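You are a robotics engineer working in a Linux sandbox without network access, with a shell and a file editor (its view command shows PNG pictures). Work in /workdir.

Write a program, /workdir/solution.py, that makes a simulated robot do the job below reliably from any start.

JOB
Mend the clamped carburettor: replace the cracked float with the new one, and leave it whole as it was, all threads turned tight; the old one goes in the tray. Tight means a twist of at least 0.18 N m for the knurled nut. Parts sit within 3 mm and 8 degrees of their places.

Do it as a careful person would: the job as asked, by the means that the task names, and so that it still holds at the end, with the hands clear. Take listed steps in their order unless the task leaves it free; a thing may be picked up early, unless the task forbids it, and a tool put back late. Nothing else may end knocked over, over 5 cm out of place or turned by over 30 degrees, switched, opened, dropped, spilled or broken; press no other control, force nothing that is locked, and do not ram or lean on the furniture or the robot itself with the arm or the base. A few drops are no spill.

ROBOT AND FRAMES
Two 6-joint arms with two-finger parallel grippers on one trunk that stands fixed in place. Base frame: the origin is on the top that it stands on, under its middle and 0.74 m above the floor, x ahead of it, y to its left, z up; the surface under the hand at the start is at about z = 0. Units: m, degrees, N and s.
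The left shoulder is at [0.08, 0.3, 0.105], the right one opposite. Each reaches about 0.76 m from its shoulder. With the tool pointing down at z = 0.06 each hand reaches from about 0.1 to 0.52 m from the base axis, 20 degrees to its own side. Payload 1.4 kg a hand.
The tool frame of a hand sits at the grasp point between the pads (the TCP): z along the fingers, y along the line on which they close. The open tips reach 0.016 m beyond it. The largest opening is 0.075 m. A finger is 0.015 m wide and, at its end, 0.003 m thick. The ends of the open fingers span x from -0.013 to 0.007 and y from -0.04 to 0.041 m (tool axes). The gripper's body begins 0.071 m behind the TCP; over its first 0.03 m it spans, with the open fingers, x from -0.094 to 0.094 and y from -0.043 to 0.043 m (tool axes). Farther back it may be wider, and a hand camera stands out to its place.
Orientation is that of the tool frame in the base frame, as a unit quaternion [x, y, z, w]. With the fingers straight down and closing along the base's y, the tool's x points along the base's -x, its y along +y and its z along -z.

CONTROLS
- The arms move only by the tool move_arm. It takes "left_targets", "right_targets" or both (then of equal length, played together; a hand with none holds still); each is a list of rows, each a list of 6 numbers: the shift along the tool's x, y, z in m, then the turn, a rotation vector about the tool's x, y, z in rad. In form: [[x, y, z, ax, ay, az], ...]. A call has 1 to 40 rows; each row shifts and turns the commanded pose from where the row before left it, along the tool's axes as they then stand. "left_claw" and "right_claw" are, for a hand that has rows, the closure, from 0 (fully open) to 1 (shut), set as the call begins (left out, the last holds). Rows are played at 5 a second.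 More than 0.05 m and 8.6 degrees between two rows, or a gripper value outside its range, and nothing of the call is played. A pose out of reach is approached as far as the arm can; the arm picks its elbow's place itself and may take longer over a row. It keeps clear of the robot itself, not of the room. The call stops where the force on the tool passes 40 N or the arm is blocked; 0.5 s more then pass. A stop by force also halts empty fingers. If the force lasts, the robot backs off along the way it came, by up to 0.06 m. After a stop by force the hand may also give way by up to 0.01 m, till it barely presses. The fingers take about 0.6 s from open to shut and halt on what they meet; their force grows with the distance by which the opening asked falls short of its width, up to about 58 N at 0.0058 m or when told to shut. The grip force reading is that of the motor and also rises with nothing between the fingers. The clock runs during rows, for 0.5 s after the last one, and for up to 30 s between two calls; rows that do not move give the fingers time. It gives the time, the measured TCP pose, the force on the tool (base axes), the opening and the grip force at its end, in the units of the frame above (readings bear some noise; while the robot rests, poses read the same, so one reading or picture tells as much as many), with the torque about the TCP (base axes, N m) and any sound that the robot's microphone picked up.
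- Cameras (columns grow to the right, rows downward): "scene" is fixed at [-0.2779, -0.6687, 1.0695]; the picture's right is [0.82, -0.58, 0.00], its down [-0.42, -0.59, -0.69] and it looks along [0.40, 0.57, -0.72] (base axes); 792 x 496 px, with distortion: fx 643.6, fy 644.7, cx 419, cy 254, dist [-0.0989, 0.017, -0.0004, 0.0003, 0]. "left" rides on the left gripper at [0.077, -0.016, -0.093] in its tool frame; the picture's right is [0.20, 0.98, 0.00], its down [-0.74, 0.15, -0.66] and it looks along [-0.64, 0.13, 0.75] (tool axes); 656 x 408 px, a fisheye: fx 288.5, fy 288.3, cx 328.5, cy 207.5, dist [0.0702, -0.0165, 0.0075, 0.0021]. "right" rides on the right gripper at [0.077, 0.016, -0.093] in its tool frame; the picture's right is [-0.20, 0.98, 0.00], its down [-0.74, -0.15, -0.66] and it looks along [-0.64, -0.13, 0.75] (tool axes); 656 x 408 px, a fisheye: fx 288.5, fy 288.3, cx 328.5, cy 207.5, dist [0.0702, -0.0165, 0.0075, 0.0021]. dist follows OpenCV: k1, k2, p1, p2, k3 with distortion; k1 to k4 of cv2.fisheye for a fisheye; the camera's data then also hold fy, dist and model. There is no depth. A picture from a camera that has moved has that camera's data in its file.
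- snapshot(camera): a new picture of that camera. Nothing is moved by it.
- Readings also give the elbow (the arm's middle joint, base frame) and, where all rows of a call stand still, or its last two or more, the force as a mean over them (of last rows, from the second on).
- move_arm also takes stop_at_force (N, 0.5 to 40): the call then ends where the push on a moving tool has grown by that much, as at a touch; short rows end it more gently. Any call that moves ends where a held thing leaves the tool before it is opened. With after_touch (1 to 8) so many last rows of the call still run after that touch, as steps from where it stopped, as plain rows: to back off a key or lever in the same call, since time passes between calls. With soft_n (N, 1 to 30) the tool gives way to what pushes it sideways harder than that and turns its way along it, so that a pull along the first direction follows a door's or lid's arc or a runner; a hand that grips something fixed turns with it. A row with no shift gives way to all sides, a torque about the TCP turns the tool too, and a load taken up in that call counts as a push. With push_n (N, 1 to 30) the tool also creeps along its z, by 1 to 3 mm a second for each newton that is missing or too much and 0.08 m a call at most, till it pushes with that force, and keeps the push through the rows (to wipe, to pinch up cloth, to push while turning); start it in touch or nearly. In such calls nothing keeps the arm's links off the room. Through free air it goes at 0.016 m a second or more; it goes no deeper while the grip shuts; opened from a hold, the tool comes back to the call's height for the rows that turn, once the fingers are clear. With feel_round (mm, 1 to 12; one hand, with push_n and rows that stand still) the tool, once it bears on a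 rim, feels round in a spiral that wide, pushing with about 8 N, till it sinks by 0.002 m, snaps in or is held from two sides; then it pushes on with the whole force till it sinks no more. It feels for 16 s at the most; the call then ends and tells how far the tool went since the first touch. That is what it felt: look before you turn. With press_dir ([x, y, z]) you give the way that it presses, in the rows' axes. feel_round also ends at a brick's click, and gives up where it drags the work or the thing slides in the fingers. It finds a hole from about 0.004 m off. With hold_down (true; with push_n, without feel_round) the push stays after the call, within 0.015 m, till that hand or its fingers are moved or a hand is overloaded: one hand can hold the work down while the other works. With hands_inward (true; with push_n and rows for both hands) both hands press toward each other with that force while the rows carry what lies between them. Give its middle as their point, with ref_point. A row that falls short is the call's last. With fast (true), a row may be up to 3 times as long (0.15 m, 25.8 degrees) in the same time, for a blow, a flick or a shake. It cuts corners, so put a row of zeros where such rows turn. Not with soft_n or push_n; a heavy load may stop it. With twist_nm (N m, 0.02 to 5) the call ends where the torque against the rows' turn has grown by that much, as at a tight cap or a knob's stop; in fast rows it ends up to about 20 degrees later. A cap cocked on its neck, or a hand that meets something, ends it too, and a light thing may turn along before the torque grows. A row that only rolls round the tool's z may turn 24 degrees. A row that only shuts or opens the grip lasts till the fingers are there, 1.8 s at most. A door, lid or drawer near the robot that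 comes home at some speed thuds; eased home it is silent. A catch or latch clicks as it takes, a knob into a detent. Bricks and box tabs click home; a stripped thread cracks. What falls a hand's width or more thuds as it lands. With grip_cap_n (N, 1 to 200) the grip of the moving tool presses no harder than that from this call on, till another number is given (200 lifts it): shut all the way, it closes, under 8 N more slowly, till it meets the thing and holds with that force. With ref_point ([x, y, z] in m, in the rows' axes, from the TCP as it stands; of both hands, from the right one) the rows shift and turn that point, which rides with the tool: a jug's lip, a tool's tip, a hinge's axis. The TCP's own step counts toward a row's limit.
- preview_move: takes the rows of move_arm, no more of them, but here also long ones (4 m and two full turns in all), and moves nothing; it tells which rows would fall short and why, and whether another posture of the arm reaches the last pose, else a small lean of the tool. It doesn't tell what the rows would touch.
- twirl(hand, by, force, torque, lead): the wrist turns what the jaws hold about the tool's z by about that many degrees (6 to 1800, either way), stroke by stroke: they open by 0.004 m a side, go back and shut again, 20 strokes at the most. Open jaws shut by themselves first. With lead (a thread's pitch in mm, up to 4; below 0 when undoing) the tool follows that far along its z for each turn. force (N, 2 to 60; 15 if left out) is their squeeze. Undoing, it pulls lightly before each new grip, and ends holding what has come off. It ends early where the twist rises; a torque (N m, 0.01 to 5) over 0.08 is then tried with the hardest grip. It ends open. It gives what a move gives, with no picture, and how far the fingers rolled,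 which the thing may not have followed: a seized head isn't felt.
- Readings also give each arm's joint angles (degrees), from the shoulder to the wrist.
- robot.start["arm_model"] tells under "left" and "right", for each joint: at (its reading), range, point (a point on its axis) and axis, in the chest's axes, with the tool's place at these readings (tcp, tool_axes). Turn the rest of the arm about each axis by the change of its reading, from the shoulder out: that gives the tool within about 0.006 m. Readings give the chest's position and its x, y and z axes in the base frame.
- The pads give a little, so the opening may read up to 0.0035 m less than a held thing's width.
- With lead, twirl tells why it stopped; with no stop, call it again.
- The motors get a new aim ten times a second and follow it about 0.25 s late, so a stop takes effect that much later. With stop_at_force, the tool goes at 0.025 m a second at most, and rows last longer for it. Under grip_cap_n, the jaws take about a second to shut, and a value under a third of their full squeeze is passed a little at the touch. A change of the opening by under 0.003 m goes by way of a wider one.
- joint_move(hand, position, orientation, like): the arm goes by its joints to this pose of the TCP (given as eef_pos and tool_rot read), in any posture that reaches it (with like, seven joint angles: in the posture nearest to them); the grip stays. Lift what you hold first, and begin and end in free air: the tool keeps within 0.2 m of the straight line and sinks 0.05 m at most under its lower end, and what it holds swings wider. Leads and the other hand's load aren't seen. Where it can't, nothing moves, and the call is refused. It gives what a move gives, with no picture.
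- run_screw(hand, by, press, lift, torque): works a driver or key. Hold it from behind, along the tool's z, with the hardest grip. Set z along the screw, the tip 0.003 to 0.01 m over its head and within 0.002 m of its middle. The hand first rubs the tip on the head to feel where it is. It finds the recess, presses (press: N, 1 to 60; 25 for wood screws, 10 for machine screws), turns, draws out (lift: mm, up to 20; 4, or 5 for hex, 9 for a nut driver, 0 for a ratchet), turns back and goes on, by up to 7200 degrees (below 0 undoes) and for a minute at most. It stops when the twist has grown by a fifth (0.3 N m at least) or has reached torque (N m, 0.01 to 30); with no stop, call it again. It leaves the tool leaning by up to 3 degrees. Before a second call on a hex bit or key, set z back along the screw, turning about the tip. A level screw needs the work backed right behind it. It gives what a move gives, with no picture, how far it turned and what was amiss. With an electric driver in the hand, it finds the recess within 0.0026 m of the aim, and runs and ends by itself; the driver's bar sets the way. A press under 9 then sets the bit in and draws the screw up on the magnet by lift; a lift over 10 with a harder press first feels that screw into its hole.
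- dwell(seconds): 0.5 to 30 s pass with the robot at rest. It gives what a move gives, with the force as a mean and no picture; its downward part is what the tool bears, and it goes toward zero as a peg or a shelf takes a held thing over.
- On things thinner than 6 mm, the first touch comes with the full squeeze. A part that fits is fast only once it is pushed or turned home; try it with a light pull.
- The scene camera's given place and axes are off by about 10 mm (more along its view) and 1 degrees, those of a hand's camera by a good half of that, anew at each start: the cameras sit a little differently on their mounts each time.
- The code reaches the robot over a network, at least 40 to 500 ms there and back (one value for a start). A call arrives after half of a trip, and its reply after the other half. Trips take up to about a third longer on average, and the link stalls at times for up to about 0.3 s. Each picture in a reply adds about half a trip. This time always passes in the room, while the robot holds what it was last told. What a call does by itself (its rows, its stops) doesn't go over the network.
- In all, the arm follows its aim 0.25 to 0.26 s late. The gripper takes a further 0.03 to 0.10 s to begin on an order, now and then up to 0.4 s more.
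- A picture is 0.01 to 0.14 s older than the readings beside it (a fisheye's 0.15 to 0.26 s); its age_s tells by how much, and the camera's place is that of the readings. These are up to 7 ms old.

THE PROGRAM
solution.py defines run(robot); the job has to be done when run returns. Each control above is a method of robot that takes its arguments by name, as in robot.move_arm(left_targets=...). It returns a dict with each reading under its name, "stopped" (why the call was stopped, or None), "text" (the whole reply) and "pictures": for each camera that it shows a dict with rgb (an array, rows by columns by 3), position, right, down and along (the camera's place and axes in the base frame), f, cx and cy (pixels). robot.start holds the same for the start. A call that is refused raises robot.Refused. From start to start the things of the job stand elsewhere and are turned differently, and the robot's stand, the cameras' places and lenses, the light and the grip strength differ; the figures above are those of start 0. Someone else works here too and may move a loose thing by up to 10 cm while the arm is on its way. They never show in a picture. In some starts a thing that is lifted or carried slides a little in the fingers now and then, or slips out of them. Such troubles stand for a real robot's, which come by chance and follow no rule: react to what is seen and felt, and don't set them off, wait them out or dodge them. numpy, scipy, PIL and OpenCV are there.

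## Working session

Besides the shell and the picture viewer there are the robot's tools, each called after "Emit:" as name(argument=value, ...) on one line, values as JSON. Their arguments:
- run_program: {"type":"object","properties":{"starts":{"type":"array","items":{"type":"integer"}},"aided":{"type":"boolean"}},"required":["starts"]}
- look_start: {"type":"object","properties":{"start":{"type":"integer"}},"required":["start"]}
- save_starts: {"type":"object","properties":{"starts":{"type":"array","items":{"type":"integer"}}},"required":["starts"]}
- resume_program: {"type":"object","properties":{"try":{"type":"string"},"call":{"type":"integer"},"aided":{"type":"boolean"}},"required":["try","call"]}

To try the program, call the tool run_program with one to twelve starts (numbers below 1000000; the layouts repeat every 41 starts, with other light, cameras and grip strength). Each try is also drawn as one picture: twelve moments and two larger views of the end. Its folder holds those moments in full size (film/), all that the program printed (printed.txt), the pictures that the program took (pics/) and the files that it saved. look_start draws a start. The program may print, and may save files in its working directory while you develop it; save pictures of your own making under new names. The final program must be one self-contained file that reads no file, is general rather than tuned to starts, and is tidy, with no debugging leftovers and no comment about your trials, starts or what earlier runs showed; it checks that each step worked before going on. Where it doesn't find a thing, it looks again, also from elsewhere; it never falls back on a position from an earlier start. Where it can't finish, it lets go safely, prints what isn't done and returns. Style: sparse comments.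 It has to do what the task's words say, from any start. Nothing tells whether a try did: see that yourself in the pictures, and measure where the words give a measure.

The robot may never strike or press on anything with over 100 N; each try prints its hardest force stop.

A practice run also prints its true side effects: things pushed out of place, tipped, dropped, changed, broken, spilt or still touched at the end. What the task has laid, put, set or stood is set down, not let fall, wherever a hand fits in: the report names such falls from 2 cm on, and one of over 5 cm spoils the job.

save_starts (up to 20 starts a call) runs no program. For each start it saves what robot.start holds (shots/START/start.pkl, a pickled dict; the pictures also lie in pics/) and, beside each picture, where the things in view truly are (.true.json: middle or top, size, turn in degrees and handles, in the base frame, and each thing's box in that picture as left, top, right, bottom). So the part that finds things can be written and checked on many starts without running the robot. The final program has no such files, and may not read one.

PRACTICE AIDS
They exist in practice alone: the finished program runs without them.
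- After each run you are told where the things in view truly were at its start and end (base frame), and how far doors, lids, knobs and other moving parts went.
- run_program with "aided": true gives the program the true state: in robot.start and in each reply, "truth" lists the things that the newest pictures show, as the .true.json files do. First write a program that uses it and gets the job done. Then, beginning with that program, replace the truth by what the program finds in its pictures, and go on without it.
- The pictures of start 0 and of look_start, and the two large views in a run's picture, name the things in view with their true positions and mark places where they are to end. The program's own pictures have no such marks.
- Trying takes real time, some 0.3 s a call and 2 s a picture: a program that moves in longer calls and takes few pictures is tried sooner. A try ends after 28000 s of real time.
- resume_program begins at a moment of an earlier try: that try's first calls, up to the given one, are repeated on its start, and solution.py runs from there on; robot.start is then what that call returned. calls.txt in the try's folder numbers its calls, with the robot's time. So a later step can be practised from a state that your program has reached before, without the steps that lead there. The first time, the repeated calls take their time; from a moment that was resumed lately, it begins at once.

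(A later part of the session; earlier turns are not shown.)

```bash
cd /workdir && sed -n 1,620p solution.py
```

```text
"""Replace the float of the clamped carburettor.

Each hand camera is calibrated against its own fingers, and the arm's joint offsets against
the carburettor. Parts are located by fitting their outlines to the pictures.
"""
from contextlib import suppress
from itertools import product

import cv2
import numpy as np
from scipy.optimize import least_squares
from scipy.spatial.transform import Rotation

MM = 0.001
DEG = np.pi / 180
UP = np.array([0.0, 0.0, 1.0])


class Setback(Exception):
    """A step went wrong, and may be tried again."""


class Blocked(Setback):
    """An arm did not get where it was sent."""


class GiveUp(Exception):
    """The job cannot be carried on."""


# ---------------------------------------------------------------- geometry

def pose(R=None, p=(0, 0, 0)):
    T = np.eye(4)
    if R is not None:
        T[:3, :3] = R
    T[:3, 3] = p
    return T


def inv(T):
    return pose(T[:3, :3].T, -T[:3, :3].T @ T[:3, 3])


def rot(v):
    return cv2.Rodrigues(np.array(v, float))[0]


def rotvec(R):
    return Rotation.from_matrix(R).as_rotvec()


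def apply(T, P):
    return np.asarray(P) @ T[:3, :3].T + T[:3, 3]


def nudge(T, x):
    return T @ pose(rot(x[3:]), x[:3])


def difference(A, B):
    D = inv(A) @ B
    return np.r_[D[:3, 3], rotvec(D[:3, :3])]


def swivel(A, B):
    return np.linalg.norm(difference(A, B)[3:])


def shifted(T, d):
    return pose(T[:3, :3], T[:3, 3] + d)


def farther(T, factor):
    return pose(T[:3, :3], T[:3, 3] * factor)


def rolled(T, turn):
    return T @ pose(rot(UP * turn))


def upright(xy, z=0.0, yaw=0.0):
    return pose(rot(UP * yaw), [xy[0], xy[1], z])


def down(xy, z, yaw, tilt=0.0):
    """Tool pose with the fingers down and the camera looking along yaw; a tilt swings the fingers that way."""
    return upright(xy, z, yaw) @ pose(rot([0, np.pi - tilt, 0]))


def backed(T, distance):
    return T @ pose(None, -UP * distance)


def pointing(yaw, lean=np.pi / 2):
    return np.array([np.cos(yaw) * np.sin(lean), np.sin(yaw) * np.sin(lean), np.cos(lean)])


def leaning(axis, yaw):
    """How far an axis leans from upright towards a heading."""
    return np.arctan2(axis @ pointing(yaw), axis[2])


def heading(T):
    return np.arctan2(-T[0, 1], T[1, 1])


def angle(a, b):
    return float(np.arccos(np.clip(np.dot(a, b), -1, 1)))


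def wrap(a):
    return (a + np.pi) % (2 * np.pi) - np.pi


def unit(v):
    return v / (np.linalg.norm(v, axis=-1, keepdims=True) + 1e-12)


def dist(a, b):
    return float(np.hypot(a[0] - b[0], a[1] - b[1]))


def line(A, B, step, turn=7 * DEG):
    v, d = rotvec(A[:3, :3].T @ B[:3, :3]), B[:3, 3] - A[:3, 3]
    n = int(max(1, np.ceil(np.linalg.norm(d) / step), np.ceil(np.linalg.norm(v) / turn)))
    return [pose(A[:3, :3] @ rot(v * k / n), A[:3, 3] + d * k / n) for k in range(1, n + 1)]


def join(poses, step):
    """Steps through some poses, without those that would stand still."""
    return [T for A, B in zip(poses, poses[1:]) if np.abs(A - B).max() > 1e-6 for T in line(A, B, step)]


def lathe(*profile):
    """Points of a solid of revolution, from (radius, height) pairs in mm."""
    a = np.linspace(0, 2 * np.pi, 72, endpoint=False)
    return np.vstack([np.c_[r * np.cos(a), r * np.sin(a), np.full(len(a), z)] for r, z in profile]) * MM


def box(length, width, bottom, top):
    return np.array([(x * length / 2, y * width / 2, z)
                     for x in (-1, 1) for y in (-1, 1) for z in (bottom, top)]) * MM


# ---------------------------------------------------------------- pictures

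def sample(image, uv):
    uv = np.asarray(uv, np.float32)
    return cv2.remap(image, uv[..., 0], uv[..., 1], cv2.INTER_LINEAR, borderMode=cv2.BORDER_REPLICATE)


class View:
    """A picture with its lens, its place (T) and a few colour channels."""

    def __init__(self, picture):
        rgb = np.asarray(picture['rgb'])[..., :3].astype(np.float32)
        self.size = np.array(rgb.shape[1::-1])
        self.f = np.array([picture['f'], picture.get('fy', picture['f'])])
        self.centre = np.array([picture['cx'], picture['cy']])
        self.k = np.array(picture.get('dist', np.zeros(5)), float)
        self.fisheye = picture.get('model') == 'fisheye'
        axes = np.array([picture['right'], picture['down'], picture['along']]).T
        self.T = pose(Rotation.from_matrix(axes).as_matrix(), picture['position'])
        self.picture, self.rgb = picture, rgb
        r, g, b = np.moveaxis(rgb, 2, 0)
        total = r + g + b + 30
        self.channels = {'colour': rgb * 0.6, 'yellow': (r + g) / 2 - b, 'red': r - g, 'light': total / 3,
                         'gold': 300 * (g - b) / total, 'scarlet': 300 * (r + b - 2 * g) / total,
                         'pale': 60 * np.log(b + 25), 'dark': -60 * np.log(np.maximum(1.3 * r - 0.3 * b, 0) + 25)}
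        self.hidden = np.zeros(rgb.shape[:2], np.uint8)

    def halved(self):
        view = View({**self.picture, 'rgb': cv2.pyrDown(self.rgb)})
        view.f, view.centre, view.T, view.hidden = self.f / 2, self.centre / 2, self.T, self.hidden[::2, ::2].copy()
        return view

    def project(self, P):
        P, k = np.asarray(P, float), self.k
        if self.fisheye:
            r = np.hypot(P[..., 0], P[..., 1]) + 1e-12
            t = np.minimum(np.arctan2(r, P[..., 2]), 1.6)
            u = t * t
            xy = P[..., :2] * (t * (1 + u * (k[0] + u * (k[1] + u * (k[2] + u * k[3])))) / r)[..., None]
        else:
            depth = np.maximum(P[..., 2], 1e-3)
            x, y = P[..., 0] / depth, P[..., 1] / depth
            u = np.minimum(x * x + y * y, 2.0)
            g = 1 + u * (k[0] + u * (k[1] + u * k[4]))
            xy = np.stack([x * g + 2 * k[2] * x * y + k[3] * (u + 2 * x * x),
                           y * g + k[2] * (u + 2 * y * y) + 2 * k[3] * x * y], -1)
        return np.clip(xy * self.f + self.centre, -4000, 4000)

    def pixels(self, T, P):
        return self.project(apply(T, P))

    def rays(self, uv):
        uv = np.asarray(uv, float).reshape(-1, 1, 2)
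        K = np.array([[self.f[0], 0, self.centre[0]], [0, self.f[1], self.centre[1]], [0, 0, 1]])
        undistort = cv2.fisheye.undistortPoints if self.fisheye else cv2.undistortPoints
        xy = undistort(uv, K, self.k).reshape(-1, 2)
        return unit(np.c_[xy, np.ones(len(xy))])

    def shows(self, uv, mask=None):
        mask = self.hidden if mask is None else mask
        ij = np.round(uv).astype(int)
        inside = ((ij > 3) & (ij < self.size - 4)).all(-1)
        if self.fisheye:
            inside &= np.linalg.norm((uv - self.centre) / self.f, axis=-1) < 1.15
        ij = np.clip(ij, 0, self.size - 1)
        return inside & (mask[ij[..., 1], ij[..., 0]] == 0)

    def points(self, mask):
        uv = np.argwhere(mask)[:, ::-1]
        return uv[self.shows(uv)]

    def level(self, channel, uv, percent=50):
        return np.percentile(self.channels[channel][uv[:, 1], uv[:, 0]], percent)

    def corners(self, T, solid):
        C = apply(T, solid)
        flat = C[:, :2] / np.maximum(C[:, 2:], 5 * MM)
        return solid[cv2.convexHull((flat * 1000).astype(np.float32), returnPoints=False)[:, 0]]

    def trace(self, T, corners, step=2.5, closed=True):
        """Evenly spaced points along a polyline, with their normals in the picture."""
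        if closed:
            corners = np.vstack([corners, corners[:1]])
        s = np.r_[0, np.cumsum(np.linalg.norm(np.diff(self.pixels(T, corners), axis=0), axis=1))]
        u = np.arange(min(step, s[-1]) / 2, s[-1] + 1e-9, step)
        before, P, after = (np.stack([np.interp(u + o, s, c) for c in corners.T], 1) for o in (-1, 0, 1))
        t = unit(self.pixels(T, after) - self.pixels(T, before))
        return P, np.c_[t[:, 1], -t[:, 0]]

    def outline(self, T, solid, step=2.5):
        return self.trace(T, self.corners(T, solid), step)

    def cover(self, mask, T, solid, grow=2):
        polygon = [np.round(self.pixels(T, self.outline(T, solid, 4)[0])).astype(np.int32)]
        cv2.fillPoly(mask, polygon, 1)
        if grow:
            cv2.polylines(mask, polygon, True, 1, 2 * grow)
        return mask

    def edges(self, channel, uv, normal, reach):
        """Offset and strength of the best edge along each normal; one-valued channels must fall outward."""
        d = np.arange(-reach - 2, reach + 2.01, 0.5)
        across = normal[:, ::-1] * [1, -1]
        along = uv[:, None] + normal[:, None] * d[:, None]
        profile = sum(sample(self.channels[channel], along + across[:, None] * o) for o in (-1, 0, 1)) / 3
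        g, d = profile[:, :-3] - profile[:, 3:], (d[:-3] + d[3:]) / 2
        g = np.linalg.norm(g, axis=2) if g.ndim == 3 else np.maximum(g, 0)
        peak = (g[:, 1:-1] >= g[:, :-2]) & (g[:, 1:-1] > g[:, 2:])
        score = np.sqrt(g[:, 1:-1]) * peak * np.exp(-0.5 * (d[1:-1] / (0.9 * reach)) ** 2)
        rows, i = np.arange(len(uv)), score.argmax(1) + 1
        left, mid, right = g[rows, i - 1], g[rows, i], g[rows, i + 1]
        offset = d[i] + 0.25 * (left - right) / np.minimum(left - 2 * mid + right, -1e-6)
        found = score.max(1) > 0
        return np.where(found, offset, 0), np.where(found, mid, 0)

    def contrast(self, channel, inside, outside):
        key = channel + ' blurred'
        if key not in self.channels:
            self.channels[key] = cv2.GaussianBlur(self.channels[channel], (0, 0), 1.0)
        g = sample(self.channels[key], inside) - sample(self.channels[key], outside)
        return np.linalg.norm(g, axis=2) if g.ndim == 3 else g

    def agreement(self, uv, normal):
        """How well the picture's edges, of whatever contrast, run across these normals; from -1 to 1."""
        if 'slant' not in self.channels:
            smooth = cv2.GaussianBlur(self.rgb, (0, 0), 0.8)
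            g = cv2.Sobel(smooth, -1, 1, 0) + 1j * cv2.Sobel(smooth, -1, 0, 1)
            slant = (g * g).sum(2) / ((np.abs(g) ** 2).sum(2) + 40 ** 2)
            self.channels['slant'] = cv2.GaussianBlur(np.dstack([slant.real, slant.imag]).astype(np.float32), (0, 0), 1.2)
        x, y = normal.T
        return (sample(self.channels['slant'], uv) * np.c_[x * x - y * y, 2 * x * y]).sum(-1)

    def roughness(self, uv):
        return self.contrast('colour', uv - 2 * np.eye(2)[:, None], uv + 2 * np.eye(2)[:, None]).max(0)


class Fit:
    """Pose (T, in the camera's frame) at which a model's edges lie on those of a picture."""

    def __init__(self, view, model, guess, spread, search=0, reaches=(6, 4, 3, 2, 2)):
        self.view, self.model, self.T = view, model, guess
        self.support, self.shares, self.count, self.contrast = 0.0, [], 0, 0.0
        prior = 1 / np.asarray(spread) ** 2
        if search:
            self.slide(search)
        for reach in reaches:
            edges = self.visible()
            if sum(len(e[0]) for e in edges) < 12:
                return
            self.refine(edges, guess, prior, reach)

    def visible(self):
        edges = []
        for P, normal, channel, mask in self.model(self.view, self.T):
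            keep = self.view.shows(self.view.pixels(self.T, P), mask)
            edges.append((P[keep], normal[keep], channel))
        return edges

    def slide(self, radius):
        steps = np.arange(-radius, radius + 0.1, 1.5)
        shifts = np.stack(np.meshgrid(steps, steps), -1).reshape(-1, 1, 2)
        edges = [(self.view.pixels(self.T, P), n, c) for P, n, c in self.visible() if len(P)]
        if not edges:
            return
        score = sum(np.clip(self.view.contrast(c, uv + shifts - 1.5 * n, uv + shifts + 1.5 * n), 0, 20).sum(1)
                    for uv, n, c in edges)
        score *= 1 - 0.15 * (shifts[:, 0] ** 2).sum(1) / radius ** 2
        uv = np.vstack([e[0] for e in edges])
        self.contrast = score.max() / max(len(uv), 25)
        before, after = self.view.rays([uv.mean(0), uv.mean(0) + shifts[score.argmax(), 0]])
        self.T = pose(rot(np.cross(before, after))) @ self.T

    def refine(self, edges, guess, prior, reach):
        view = self.view
        found = [view.edges(c, view.pixels(self.T, P), n, reach) for P, n, c in edges if len(P)]
        offset, strength = (np.concatenate(a) for a in zip(*found))
        P, normal = np.vstack([e[0] for e in edges]), np.vstack([e[1] for e in edges])
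        target = view.pixels(self.T, P) + normal * offset[:, None]

        def miss(T):
            return ((view.pixels(T, P) - target) * normal).sum(1)

        for _ in range(3):
            r = miss(self.T)
            J = np.array([miss(nudge(self.T, e * 1e-5)) - r for e in np.eye(6)]) / 1e-5
            weight = np.clip(strength / 12, 0, 1) / (1 + (r / (0.25 * reach)) ** 2)
            pull = J * weight @ r + prior * difference(guess, self.T)
            self.T = nudge(self.T, -np.linalg.solve(J * weight @ J.T + np.diag(prior), pull))
        hit = (np.abs(miss(self.T)) < 0.8) & (strength > 4)
        groups = np.split(hit, np.cumsum([len(e[0]) for e in edges])[:-1])
        self.shares = [g.mean() if len(g) else 0.0 for g in groups]
        self.support, self.count = hit.mean(), len(hit)


def best(fits):
    return max(fits, key=lambda fit: fit.support)


# ---------------------------------------------------------------- shapes

# A finger's silhouette in mm: along the tool's x, outward from the pad, along the tool's z.
FINGER_BACK = np.array([(6.8, 1.8, 14), (6.7, 2.7, 10), (6.9, 4.3, 0), (7, 5.3, -6), (7.2, 6.2, -12),
                        (7.6, 10.8, -24), (8, 16.3, -38), (7.1, 22.8, -52)]) * MM
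FINGER_PAD = np.array([(-49.5, 0.6, -42), (-41.8, 0.8, -29), (-31.7, 0.3, -17), (-23.6, -0.1, -7),
                       (-17.5, -0.4, 1), (-11.3, -0.4, 8), (-7.3, -0.3, 13)]) * MM
FINGER_TIP = np.array([(5.8, 0.4, 16), (5.8, 2, 16)]) * MM
FINGER_ROOT = np.array([(8, 26, -70), (8, 0, -70), (-75, 0, -70), (-75, 20, -70)]) * MM
RAIL = np.array([(0.8, -25, -69.4), (0.8, -7, -69.4)]) * MM
TIP = 0.016
TIP_CORNERS = np.array([(-7, 0, 15), (7, 0, 16)]) * MM
OPEN = 0.075


def finger(points, side, width):
    return points * [1, side, 1] + [0, side * width / 2, 0]


def gripper_model(width, far):
    """Edges of both fingers; far is the side (+1 or -1 along y) of the one farther from the camera."""
    def model(view, T):
        lines = [(finger(FINGER_BACK, s, width), s, 3) for s in (-1, 1)]
        lines += [(finger(FINGER_TIP, s, width), s, 0.6) for s in (-1, 1)]
        lines += [(finger(FINGER_PAD, s, width), s, 3) for s in (-1, 1) if s == far or width > 0.06]
        if width > 0.07:
            lines.append((finger(RAIL, far, 0), far, 5))
        return [(*view.trace(T, P[::s], step, closed=False), 'dark', None) for P, s, step in lines]
    return model


def cover_fingers(view, T, width):
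    solid = np.vstack([FINGER_BACK, FINGER_BACK * [1, 0, 1], FINGER_PAD, FINGER_TIP, FINGER_ROOT])
    for side in (-1, 1):
        for piece in (solid[:, 2] > -0.013, solid[:, 2] < -0.005):
            view.cover(view.hidden, T, finger(solid[piece], side, width))
    view.cover(view.hidden, T, box(16, 130, -100, -63))



# ---------------------------------------------------------------- searching

def frame(length, width, height, margin):
    """Pairs of points just inside and just outside a level rectangle (mm)."""
    t = np.linspace(-0.8, 0.8, 6)
    sides = [(np.c_[t, np.full(6, s)], (0, s)) for s in (-1, 1)] + [(np.c_[np.full(6, s), t], (s, 0)) for s in (-1, 1)]
    return [np.vstack([np.c_[p * [length / 2, width / 2] + np.multiply(n, way * margin), np.full(6, height)]
                       for p, n in sides]) * MM for way in (-1, 1)]


def ring(radius, near, far, margin):
    """Such pairs round a drum that is seen from +x, with the heights of its near and far outline."""
    a = np.linspace(0, 2 * np.pi, 14, endpoint=False)
    z = far + (near - far) * np.clip(0.5 + 2 * np.cos(a), 0, 1)
    return [np.c_[r * np.cos(a), r * np.sin(a), z] * MM for r in (radius - margin, radius + margin)]


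def grid(centre, half, step):
    x, y = (c + np.arange(-h, h + 1e-9, step) for c, h in zip(centre, np.broadcast_to(half, 2)))
    return np.stack(np.meshgrid(x, y), -1).reshape(-1, 2)


def likeness(view, pattern, xy, yaw, floor):
    """How well a pattern of contrasts shows at each of many places on a floor, from -1 to 1."""
    if yaw is None:
        yaw = np.arctan2(*(view.T[:2, 3] - xy).T[::-1])
    turn = np.exp(1j * np.broadcast_to(yaw, len(xy)))[:, None]
    score = 0
    for channel, full, weight, pair in pattern:
        pixels = []
        for P in pair:
            flat = (P[:, 0] + 1j * P[:, 1]) * turn + (xy[:, :1] + 1j * xy[:, 1:])
            z = np.broadcast_to(P[:, 2] + floor, flat.shape)
            pixels.append(view.pixels(inv(view.T), np.dstack([flat.real, flat.imag, z])))
        seen = view.shows(pixels[0]) & view.shows(pixels[1])
        score += weight * (np.clip(view.contrast(channel, *pixels) / full, -1, 1) * seen).mean(1)
    return score


def sweep(view, pattern, places, yaws=(None,), count=3, floor=0.0):
    """The best few (score, pose) of a pattern among the places."""
    chunks = np.array_split(places, 1 + len(places) // 4000)
    score = np.array([np.concatenate([likeness(view, pattern, xy, yaw, floor) for xy in chunks]) for yaw in yaws])
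    top, which, found = score.max(0), score.argmax(0), []
    for _ in range(count):
        i = top.argmax()
        found.append((top[i], upright(places[i], floor, yaws[which[i]] or 0)))
        top[np.linalg.norm(places - places[i], axis=1) < 0.025] = -1
    return found


def distinct(found, least, apart):
    """Of some (score, place), those with more than some score that have no better one close by."""
    kept = []
    for score, place in sorted(found, key=lambda f: -f[0]):
        if score > least and all(dist(place, other) > apart for _, other in kept):
            kept.append((score, place))
    return kept


def likeliest(found, least):
    """The places of the best two among some (score, pose)."""
    return [xy for _, xy in distinct([(score, T[:2, 3]) for score, T in found], least, 0.05)[:2]]


def on_leaflet(pair, x, y):
    return [apply(pose(rot([60 * DEG, 0, 0]), UP * 8 * MM), P + [x * MM, y * MM, 0]) for P in pair]


LEAFLET = np.array([(x, y, z) for x in (-210, 210) for y, z in ((-3, 0), (145, 265), (190, 0))]) * MM
LEAFLET_PATTERN = [('pale', 25, 0.5, on_leaflet(frame(420, 290, 0, 9), 0, 145)),
                   ('gold', 60, 0.25, on_leaflet(frame(122, 98, 0, 8), 135, 59)),
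                   ('pale', 60, 0.25, on_leaflet(frame(122, 98, 0, 8), 135, 59)[::-1])]
PLATE_PATTERN = [('gold', 30, 1, frame(120, 100, 5, 9))]
TRAY_PATTERN = [('scarlet', 40, 1, frame(110, 90, 12, 12))]
BENCH = (0.24, 0.0), (0.22, 0.46)
TRAY = np.vstack([box(110, 80, 0, 24), box(100, 90, 0, 24), box(107, 87, 0, 24)])
TRAY_FLOOR = 0.004
GASKET = 0.066
STUD_TOP = 0.106
BODY = np.vstack([lathe((29, 58), (29, 68)), box(44, 80, 20, 52)])


def tray_model(view, T):
    return [(*view.outline(T, TRAY), 'red', None)]


# Ways in which the top of a fallen part may point.
SIDEWAYS = [pointing(yaw) for yaw in np.arange(0, 360, 30) * DEG]
ANY_WAY = [UP, -UP] + [pointing(yaw, lean * DEG) for lean in (16, 34, 90, 146, 164) for yaw in np.arange(0, 360, 45) * DEG]
LOOSE = [8 * MM] * 3 + [8 * DEG] * 2 + [1e-4]


class Part:
    """A round loose part; its frame stands at the middle of its underside."""

    def __init__(self, name, profile, holes, rims, pattern, finish, seat, play, bar=0.53):
        self.name, self.pattern, self.finish, self.bar = name, pattern, finish, bar
        self.solid = lathe(*profile)
        self.radius, self.height = self.solid[:, [0, 2]].max(0)
        self.opening = min(2 * self.radius + 0.028, OPEN)
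        self.holes = [lathe(hole) for hole in holes]
        self.rims = [(lathe((r, z)), least, most) for r, z, least, most in rims]
        self.blind = len(holes) == 1
        self.reversible = not self.blind and holes[0][0] == holes[1][0]
        self.seat, self.play = seat * MM, play * MM
        self.place, self.lift = None, 0.0
        self.fallen, self.duds, self.leniency = False, [], 0.0

    def lose(self, near):
        self.place, self.fallen = np.array(near[:2]), True

    def centre(self, T):
        return apply(T, UP * self.height / 2)

    def footing(self, T):
        return apply(T, self.solid)[:, 2].min()

    def posed(self, centre, axis):
        R = rot(UP * np.arctan2(axis[1], axis[0])) @ rot([0, angle(axis, UP), 0])
        return pose(R, centre - axis * self.height / 2)

    def silhouette(self, view, T):
        return [(*view.outline(T, self.solid, 2), 'colour', None)]

    def model(self, view, T):
        facing = unit(inv(T)[:3, 3] - UP * self.height / 2)[2]
        holes = [hole for hole in self.holes if facing * np.sign(hole[0, 2] - self.height / 2) > 0.3]
        return self.silhouette(view, T) + [(*view.outline(T, hole, 1.5), 'colour', None) for hole in holes]

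    def features(self, view, T):
        """The model with the rims of the part's ends, which stand out more from the bench than its sides do."""
        facing = unit(inv(T)[:3, 3] - UP * self.height / 2)[2]
        return self.model(view, T) + [(*view.outline(T, rim, 1.5), 'colour', None)
                                      for rim, least, most in self.rims if least <= facing <= most]

    def merit(self, fit):
        """How well a fit's edges show, less what speaks against it in the colour, grain and shine of what it outlines."""
        view, (*tints, grain, shine) = fit.view, self.finish
        area = view.cover(np.zeros_like(view.hidden), fit.T, self.solid, 0)
        inner, near, far = (morph(area, np.ones((n, n), np.uint8))
                            for morph, n in ((cv2.erode, 5), (cv2.dilate, 5), (cv2.dilate, 13)))
        inside, around = view.points(inner), view.points(far > near)
        edges = [(view.pixels(fit.T, P)[None], normal) for P, normal, _ in fit.visible() if len(P)]
        if min(len(inside), len(around)) < 20 or fit.count < 25 or not edges:
            return 0.0
        agreement = [view.agreement(*edge).mean() for edge in edges]
        shown = 0.35 * (fit.support + np.mean(agreement)) + 0.15 * (fit.shares[0] + agreement[0])
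        tint = np.abs(np.subtract([view.level(channel, inside) for channel in ('gold', 'scarlet')], tints))
        dull, bright = view.level('light', inside, (10, 90)) + 5
        faults = [*(tint - [7, 20]) / 60, (np.percentile(view.roughness(inside), 40) - grain) / 30,
                  0.7 * (shine - np.log(bright / dull)), (view.level('gold', around) - 30) / 100 * (tints[0] > 35),
                  0.25 * (1 - fit.count / sum(len(edge[0]) for edge in fit.model(view, fit.T)))]
        return shown - np.maximum(faults, 0).sum()

    def candidates(self, view, places):
        """Likely (score, centre) of the part standing at some places."""
        return [(score, self.centre(T)) for score, T in sweep(view, self.pattern, places, count=4) if score > 0.4]

    def strays(self, view, places, stride):
        """Likely (score, centre) of the fallen part, from how its edges and colour show round some places."""
        tints = cv2.blur(np.dstack([view.channels['gold'], view.channels['scarlet']]), (5, 5))
        window = np.pad(grid((0, 0), stride / 2, stride / 16), ((0, 0), (0, 1)))[:, None]
        world, found = inv(view.T), []
        for xy in places:
            for axis in [UP, -UP] + SIDEWAYS:
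                centre = np.r_[xy, self.height / 2 if axis[2] ** 2 > 0.5 else self.radius]
                T = world @ self.posed(centre, axis)
                P, normal = (np.vstack(a)[::2] for a in list(zip(*self.features(view, T)))[:2])
                middles = view.pixels(world, centre + window)
                spokes = view.pixels(T, P) - view.pixels(world, centre)
                seen = view.shows(middles + spokes)
                score = (view.agreement(middles + spokes, normal) * seen).sum(1) / np.maximum(seen.sum(1), 0.8 * len(P))
                tint = np.abs(np.median(sample(tints, middles + spokes[::4] * 0.67), 1) - self.finish[:2])
                score -= np.maximum(tint - [10, 20], 0).sum(1) / 100
                found.append((score.max(), centre + window[score.argmax(), 0]))
        return distinct(found, 0.25, 0.025)[:4]

    def fit(self, view, centre, axis, *options):
        standing, lying = [0.02, 0.02, 0.006, 0.7 * DEG, 0.7 * DEG], [0.006, 0.02, 0.02, 10 * DEG, 1.5 * DEG]
        spread = (standing if abs(axis[2]) > 0.5 else lying) + [1e-4]
        return Fit(view, self.features, inv(view.T) @ self.posed(centre, axis), spread, *options)

    def fits(self, view, centre):
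        """Fits of the part round a likely centre: upright, or also upside down and on its side once it has fallen."""
        ray = centre - view.T[:3, 3]
        ray /= ray[2]
        standing, lying = (centre + ray * (z - centre[2]) for z in (self.height / 2, self.radius))
        starts = [(standing, UP)]
        if self.fallen:
            sides = sorted(SIDEWAYS, key=lambda axis: -self.fit(view, lying, axis, 9, ()).contrast)
            starts += [(standing, -UP)] + [(lying, axis) for axis in sides[:4]]
        for start, axis in starts:
            yield best(self.fit(view, start + ray * z * MM, axis, 7 if self.fallen else 4) for z in (0, 6, -6, 12, -12))

    def loose_fits(self, view, centres):
        """Fits of the part leaning any way, round some likely centres."""
        rough = [Fit(view, self.features, inv(view.T) @ self.posed(centre, axis), LOOSE, 12, (4,))
                 for centre in centres for axis in ANY_WAY]
        for start in sorted(rough, key=lambda fit: -fit.support)[:8]:
            yield best(Fit(view, self.features, farther(start.T, factor), LOOSE, 3) for factor in (0.94, 1, 1.06))

    def top(self, view, T):
        """Which way the top of a fitted part points; only its dark hole tells the ends of a blind nut apart."""
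        axis, centre = T[:3, 2], self.centre(T)
        facing = axis @ unit(view.T[:3, 3] - centre)
        if self.blind and abs(facing) > 0.3:
            face = inv(view.T) @ self.posed(centre, axis * np.sign(facing)) @ pose(None, UP * self.height)
            shifts = np.pad(grid((0, 0), 2 * MM, 0.5 * MM), ((0, 0), (0, 1)))[:, None]
            core, lip, rim = (np.log(1 + sample(view.channels['light'], view.pixels(face, lathe((r, 0)) + shifts)))
                              for r in (3.7, 5.4, 7.1))
            step = np.median(lip - core - np.maximum(rim - lip, 0), axis=1).max()
            return axis * np.sign(facing) * (-1 if step > (0.22 if abs(axis[2]) > 0.5 else 0.05) else 1)
        if self.blind or self.reversible:
            return axis * np.sign(axis[2] or 1)
        return axis


def make_parts():
    knob = (10.1, 0), (12.55, 2.5), (12.55, 14.5), (12.3, 14.9)
    bell = (25.9, 0), (25.9, 1), (25, 29), (23.5, 32.5), (20, 34)
    drum = (17.5, 0), (19.3, 0.7), (20, 2.5), (20.5, 11), (20, 19.5), (19.3, 21.3), (17.5, 22)
    bore = (7, 0.7), (7, 21.3)
    nut = Part('nut', knob, [(4.75, 0)], [(12.55, 1.8, -1, -0.3), (12.5, 14.9, 0.3, 1)],
               [('gold', 30, 1, ring(12.5, 1, 14, 3))], finish=(60, -35, 40, 0.5), seat=100, play=0.03)
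    cup = Part('cup', bell, [(23.8, 0), (5.2, 34)], [(26.1, 0, -1, -0.3), (5.2, 32.5, -1, -0.8), (23.8, 32.5, 0.3, 1)],
               [('pale', 30, 0.6, ring(24, 30, 33, 5)), ('pale', 40, 0.4, ring(6, 34, 34, 4)[::-1])],
               finish=(6, -2, 20, 0.5), seat=66, play=0.1)
    old = Part('cracked float', drum, bore, [],
               [('dark', 12, 0.4, ring(20, 1, 20, 4)), ('light', 25, 0.6, ring(8, 22, 22, 5)[::-1])],
               finish=(26, -6, 8, 0), seat=66, play=0.4, bar=0.43)
    new = Part('new float', drum, bore, [], [('gold', 30, 1, ring(20, 1, 20, 4))], finish=(61, -32, 35, 0.5), seat=66, play=0.4)
    return nut, cup, old, new


def carburettor_model(mounted):
    """Edges of the carburettor with these parts on it (float, cup, nut), from the top down."""
```

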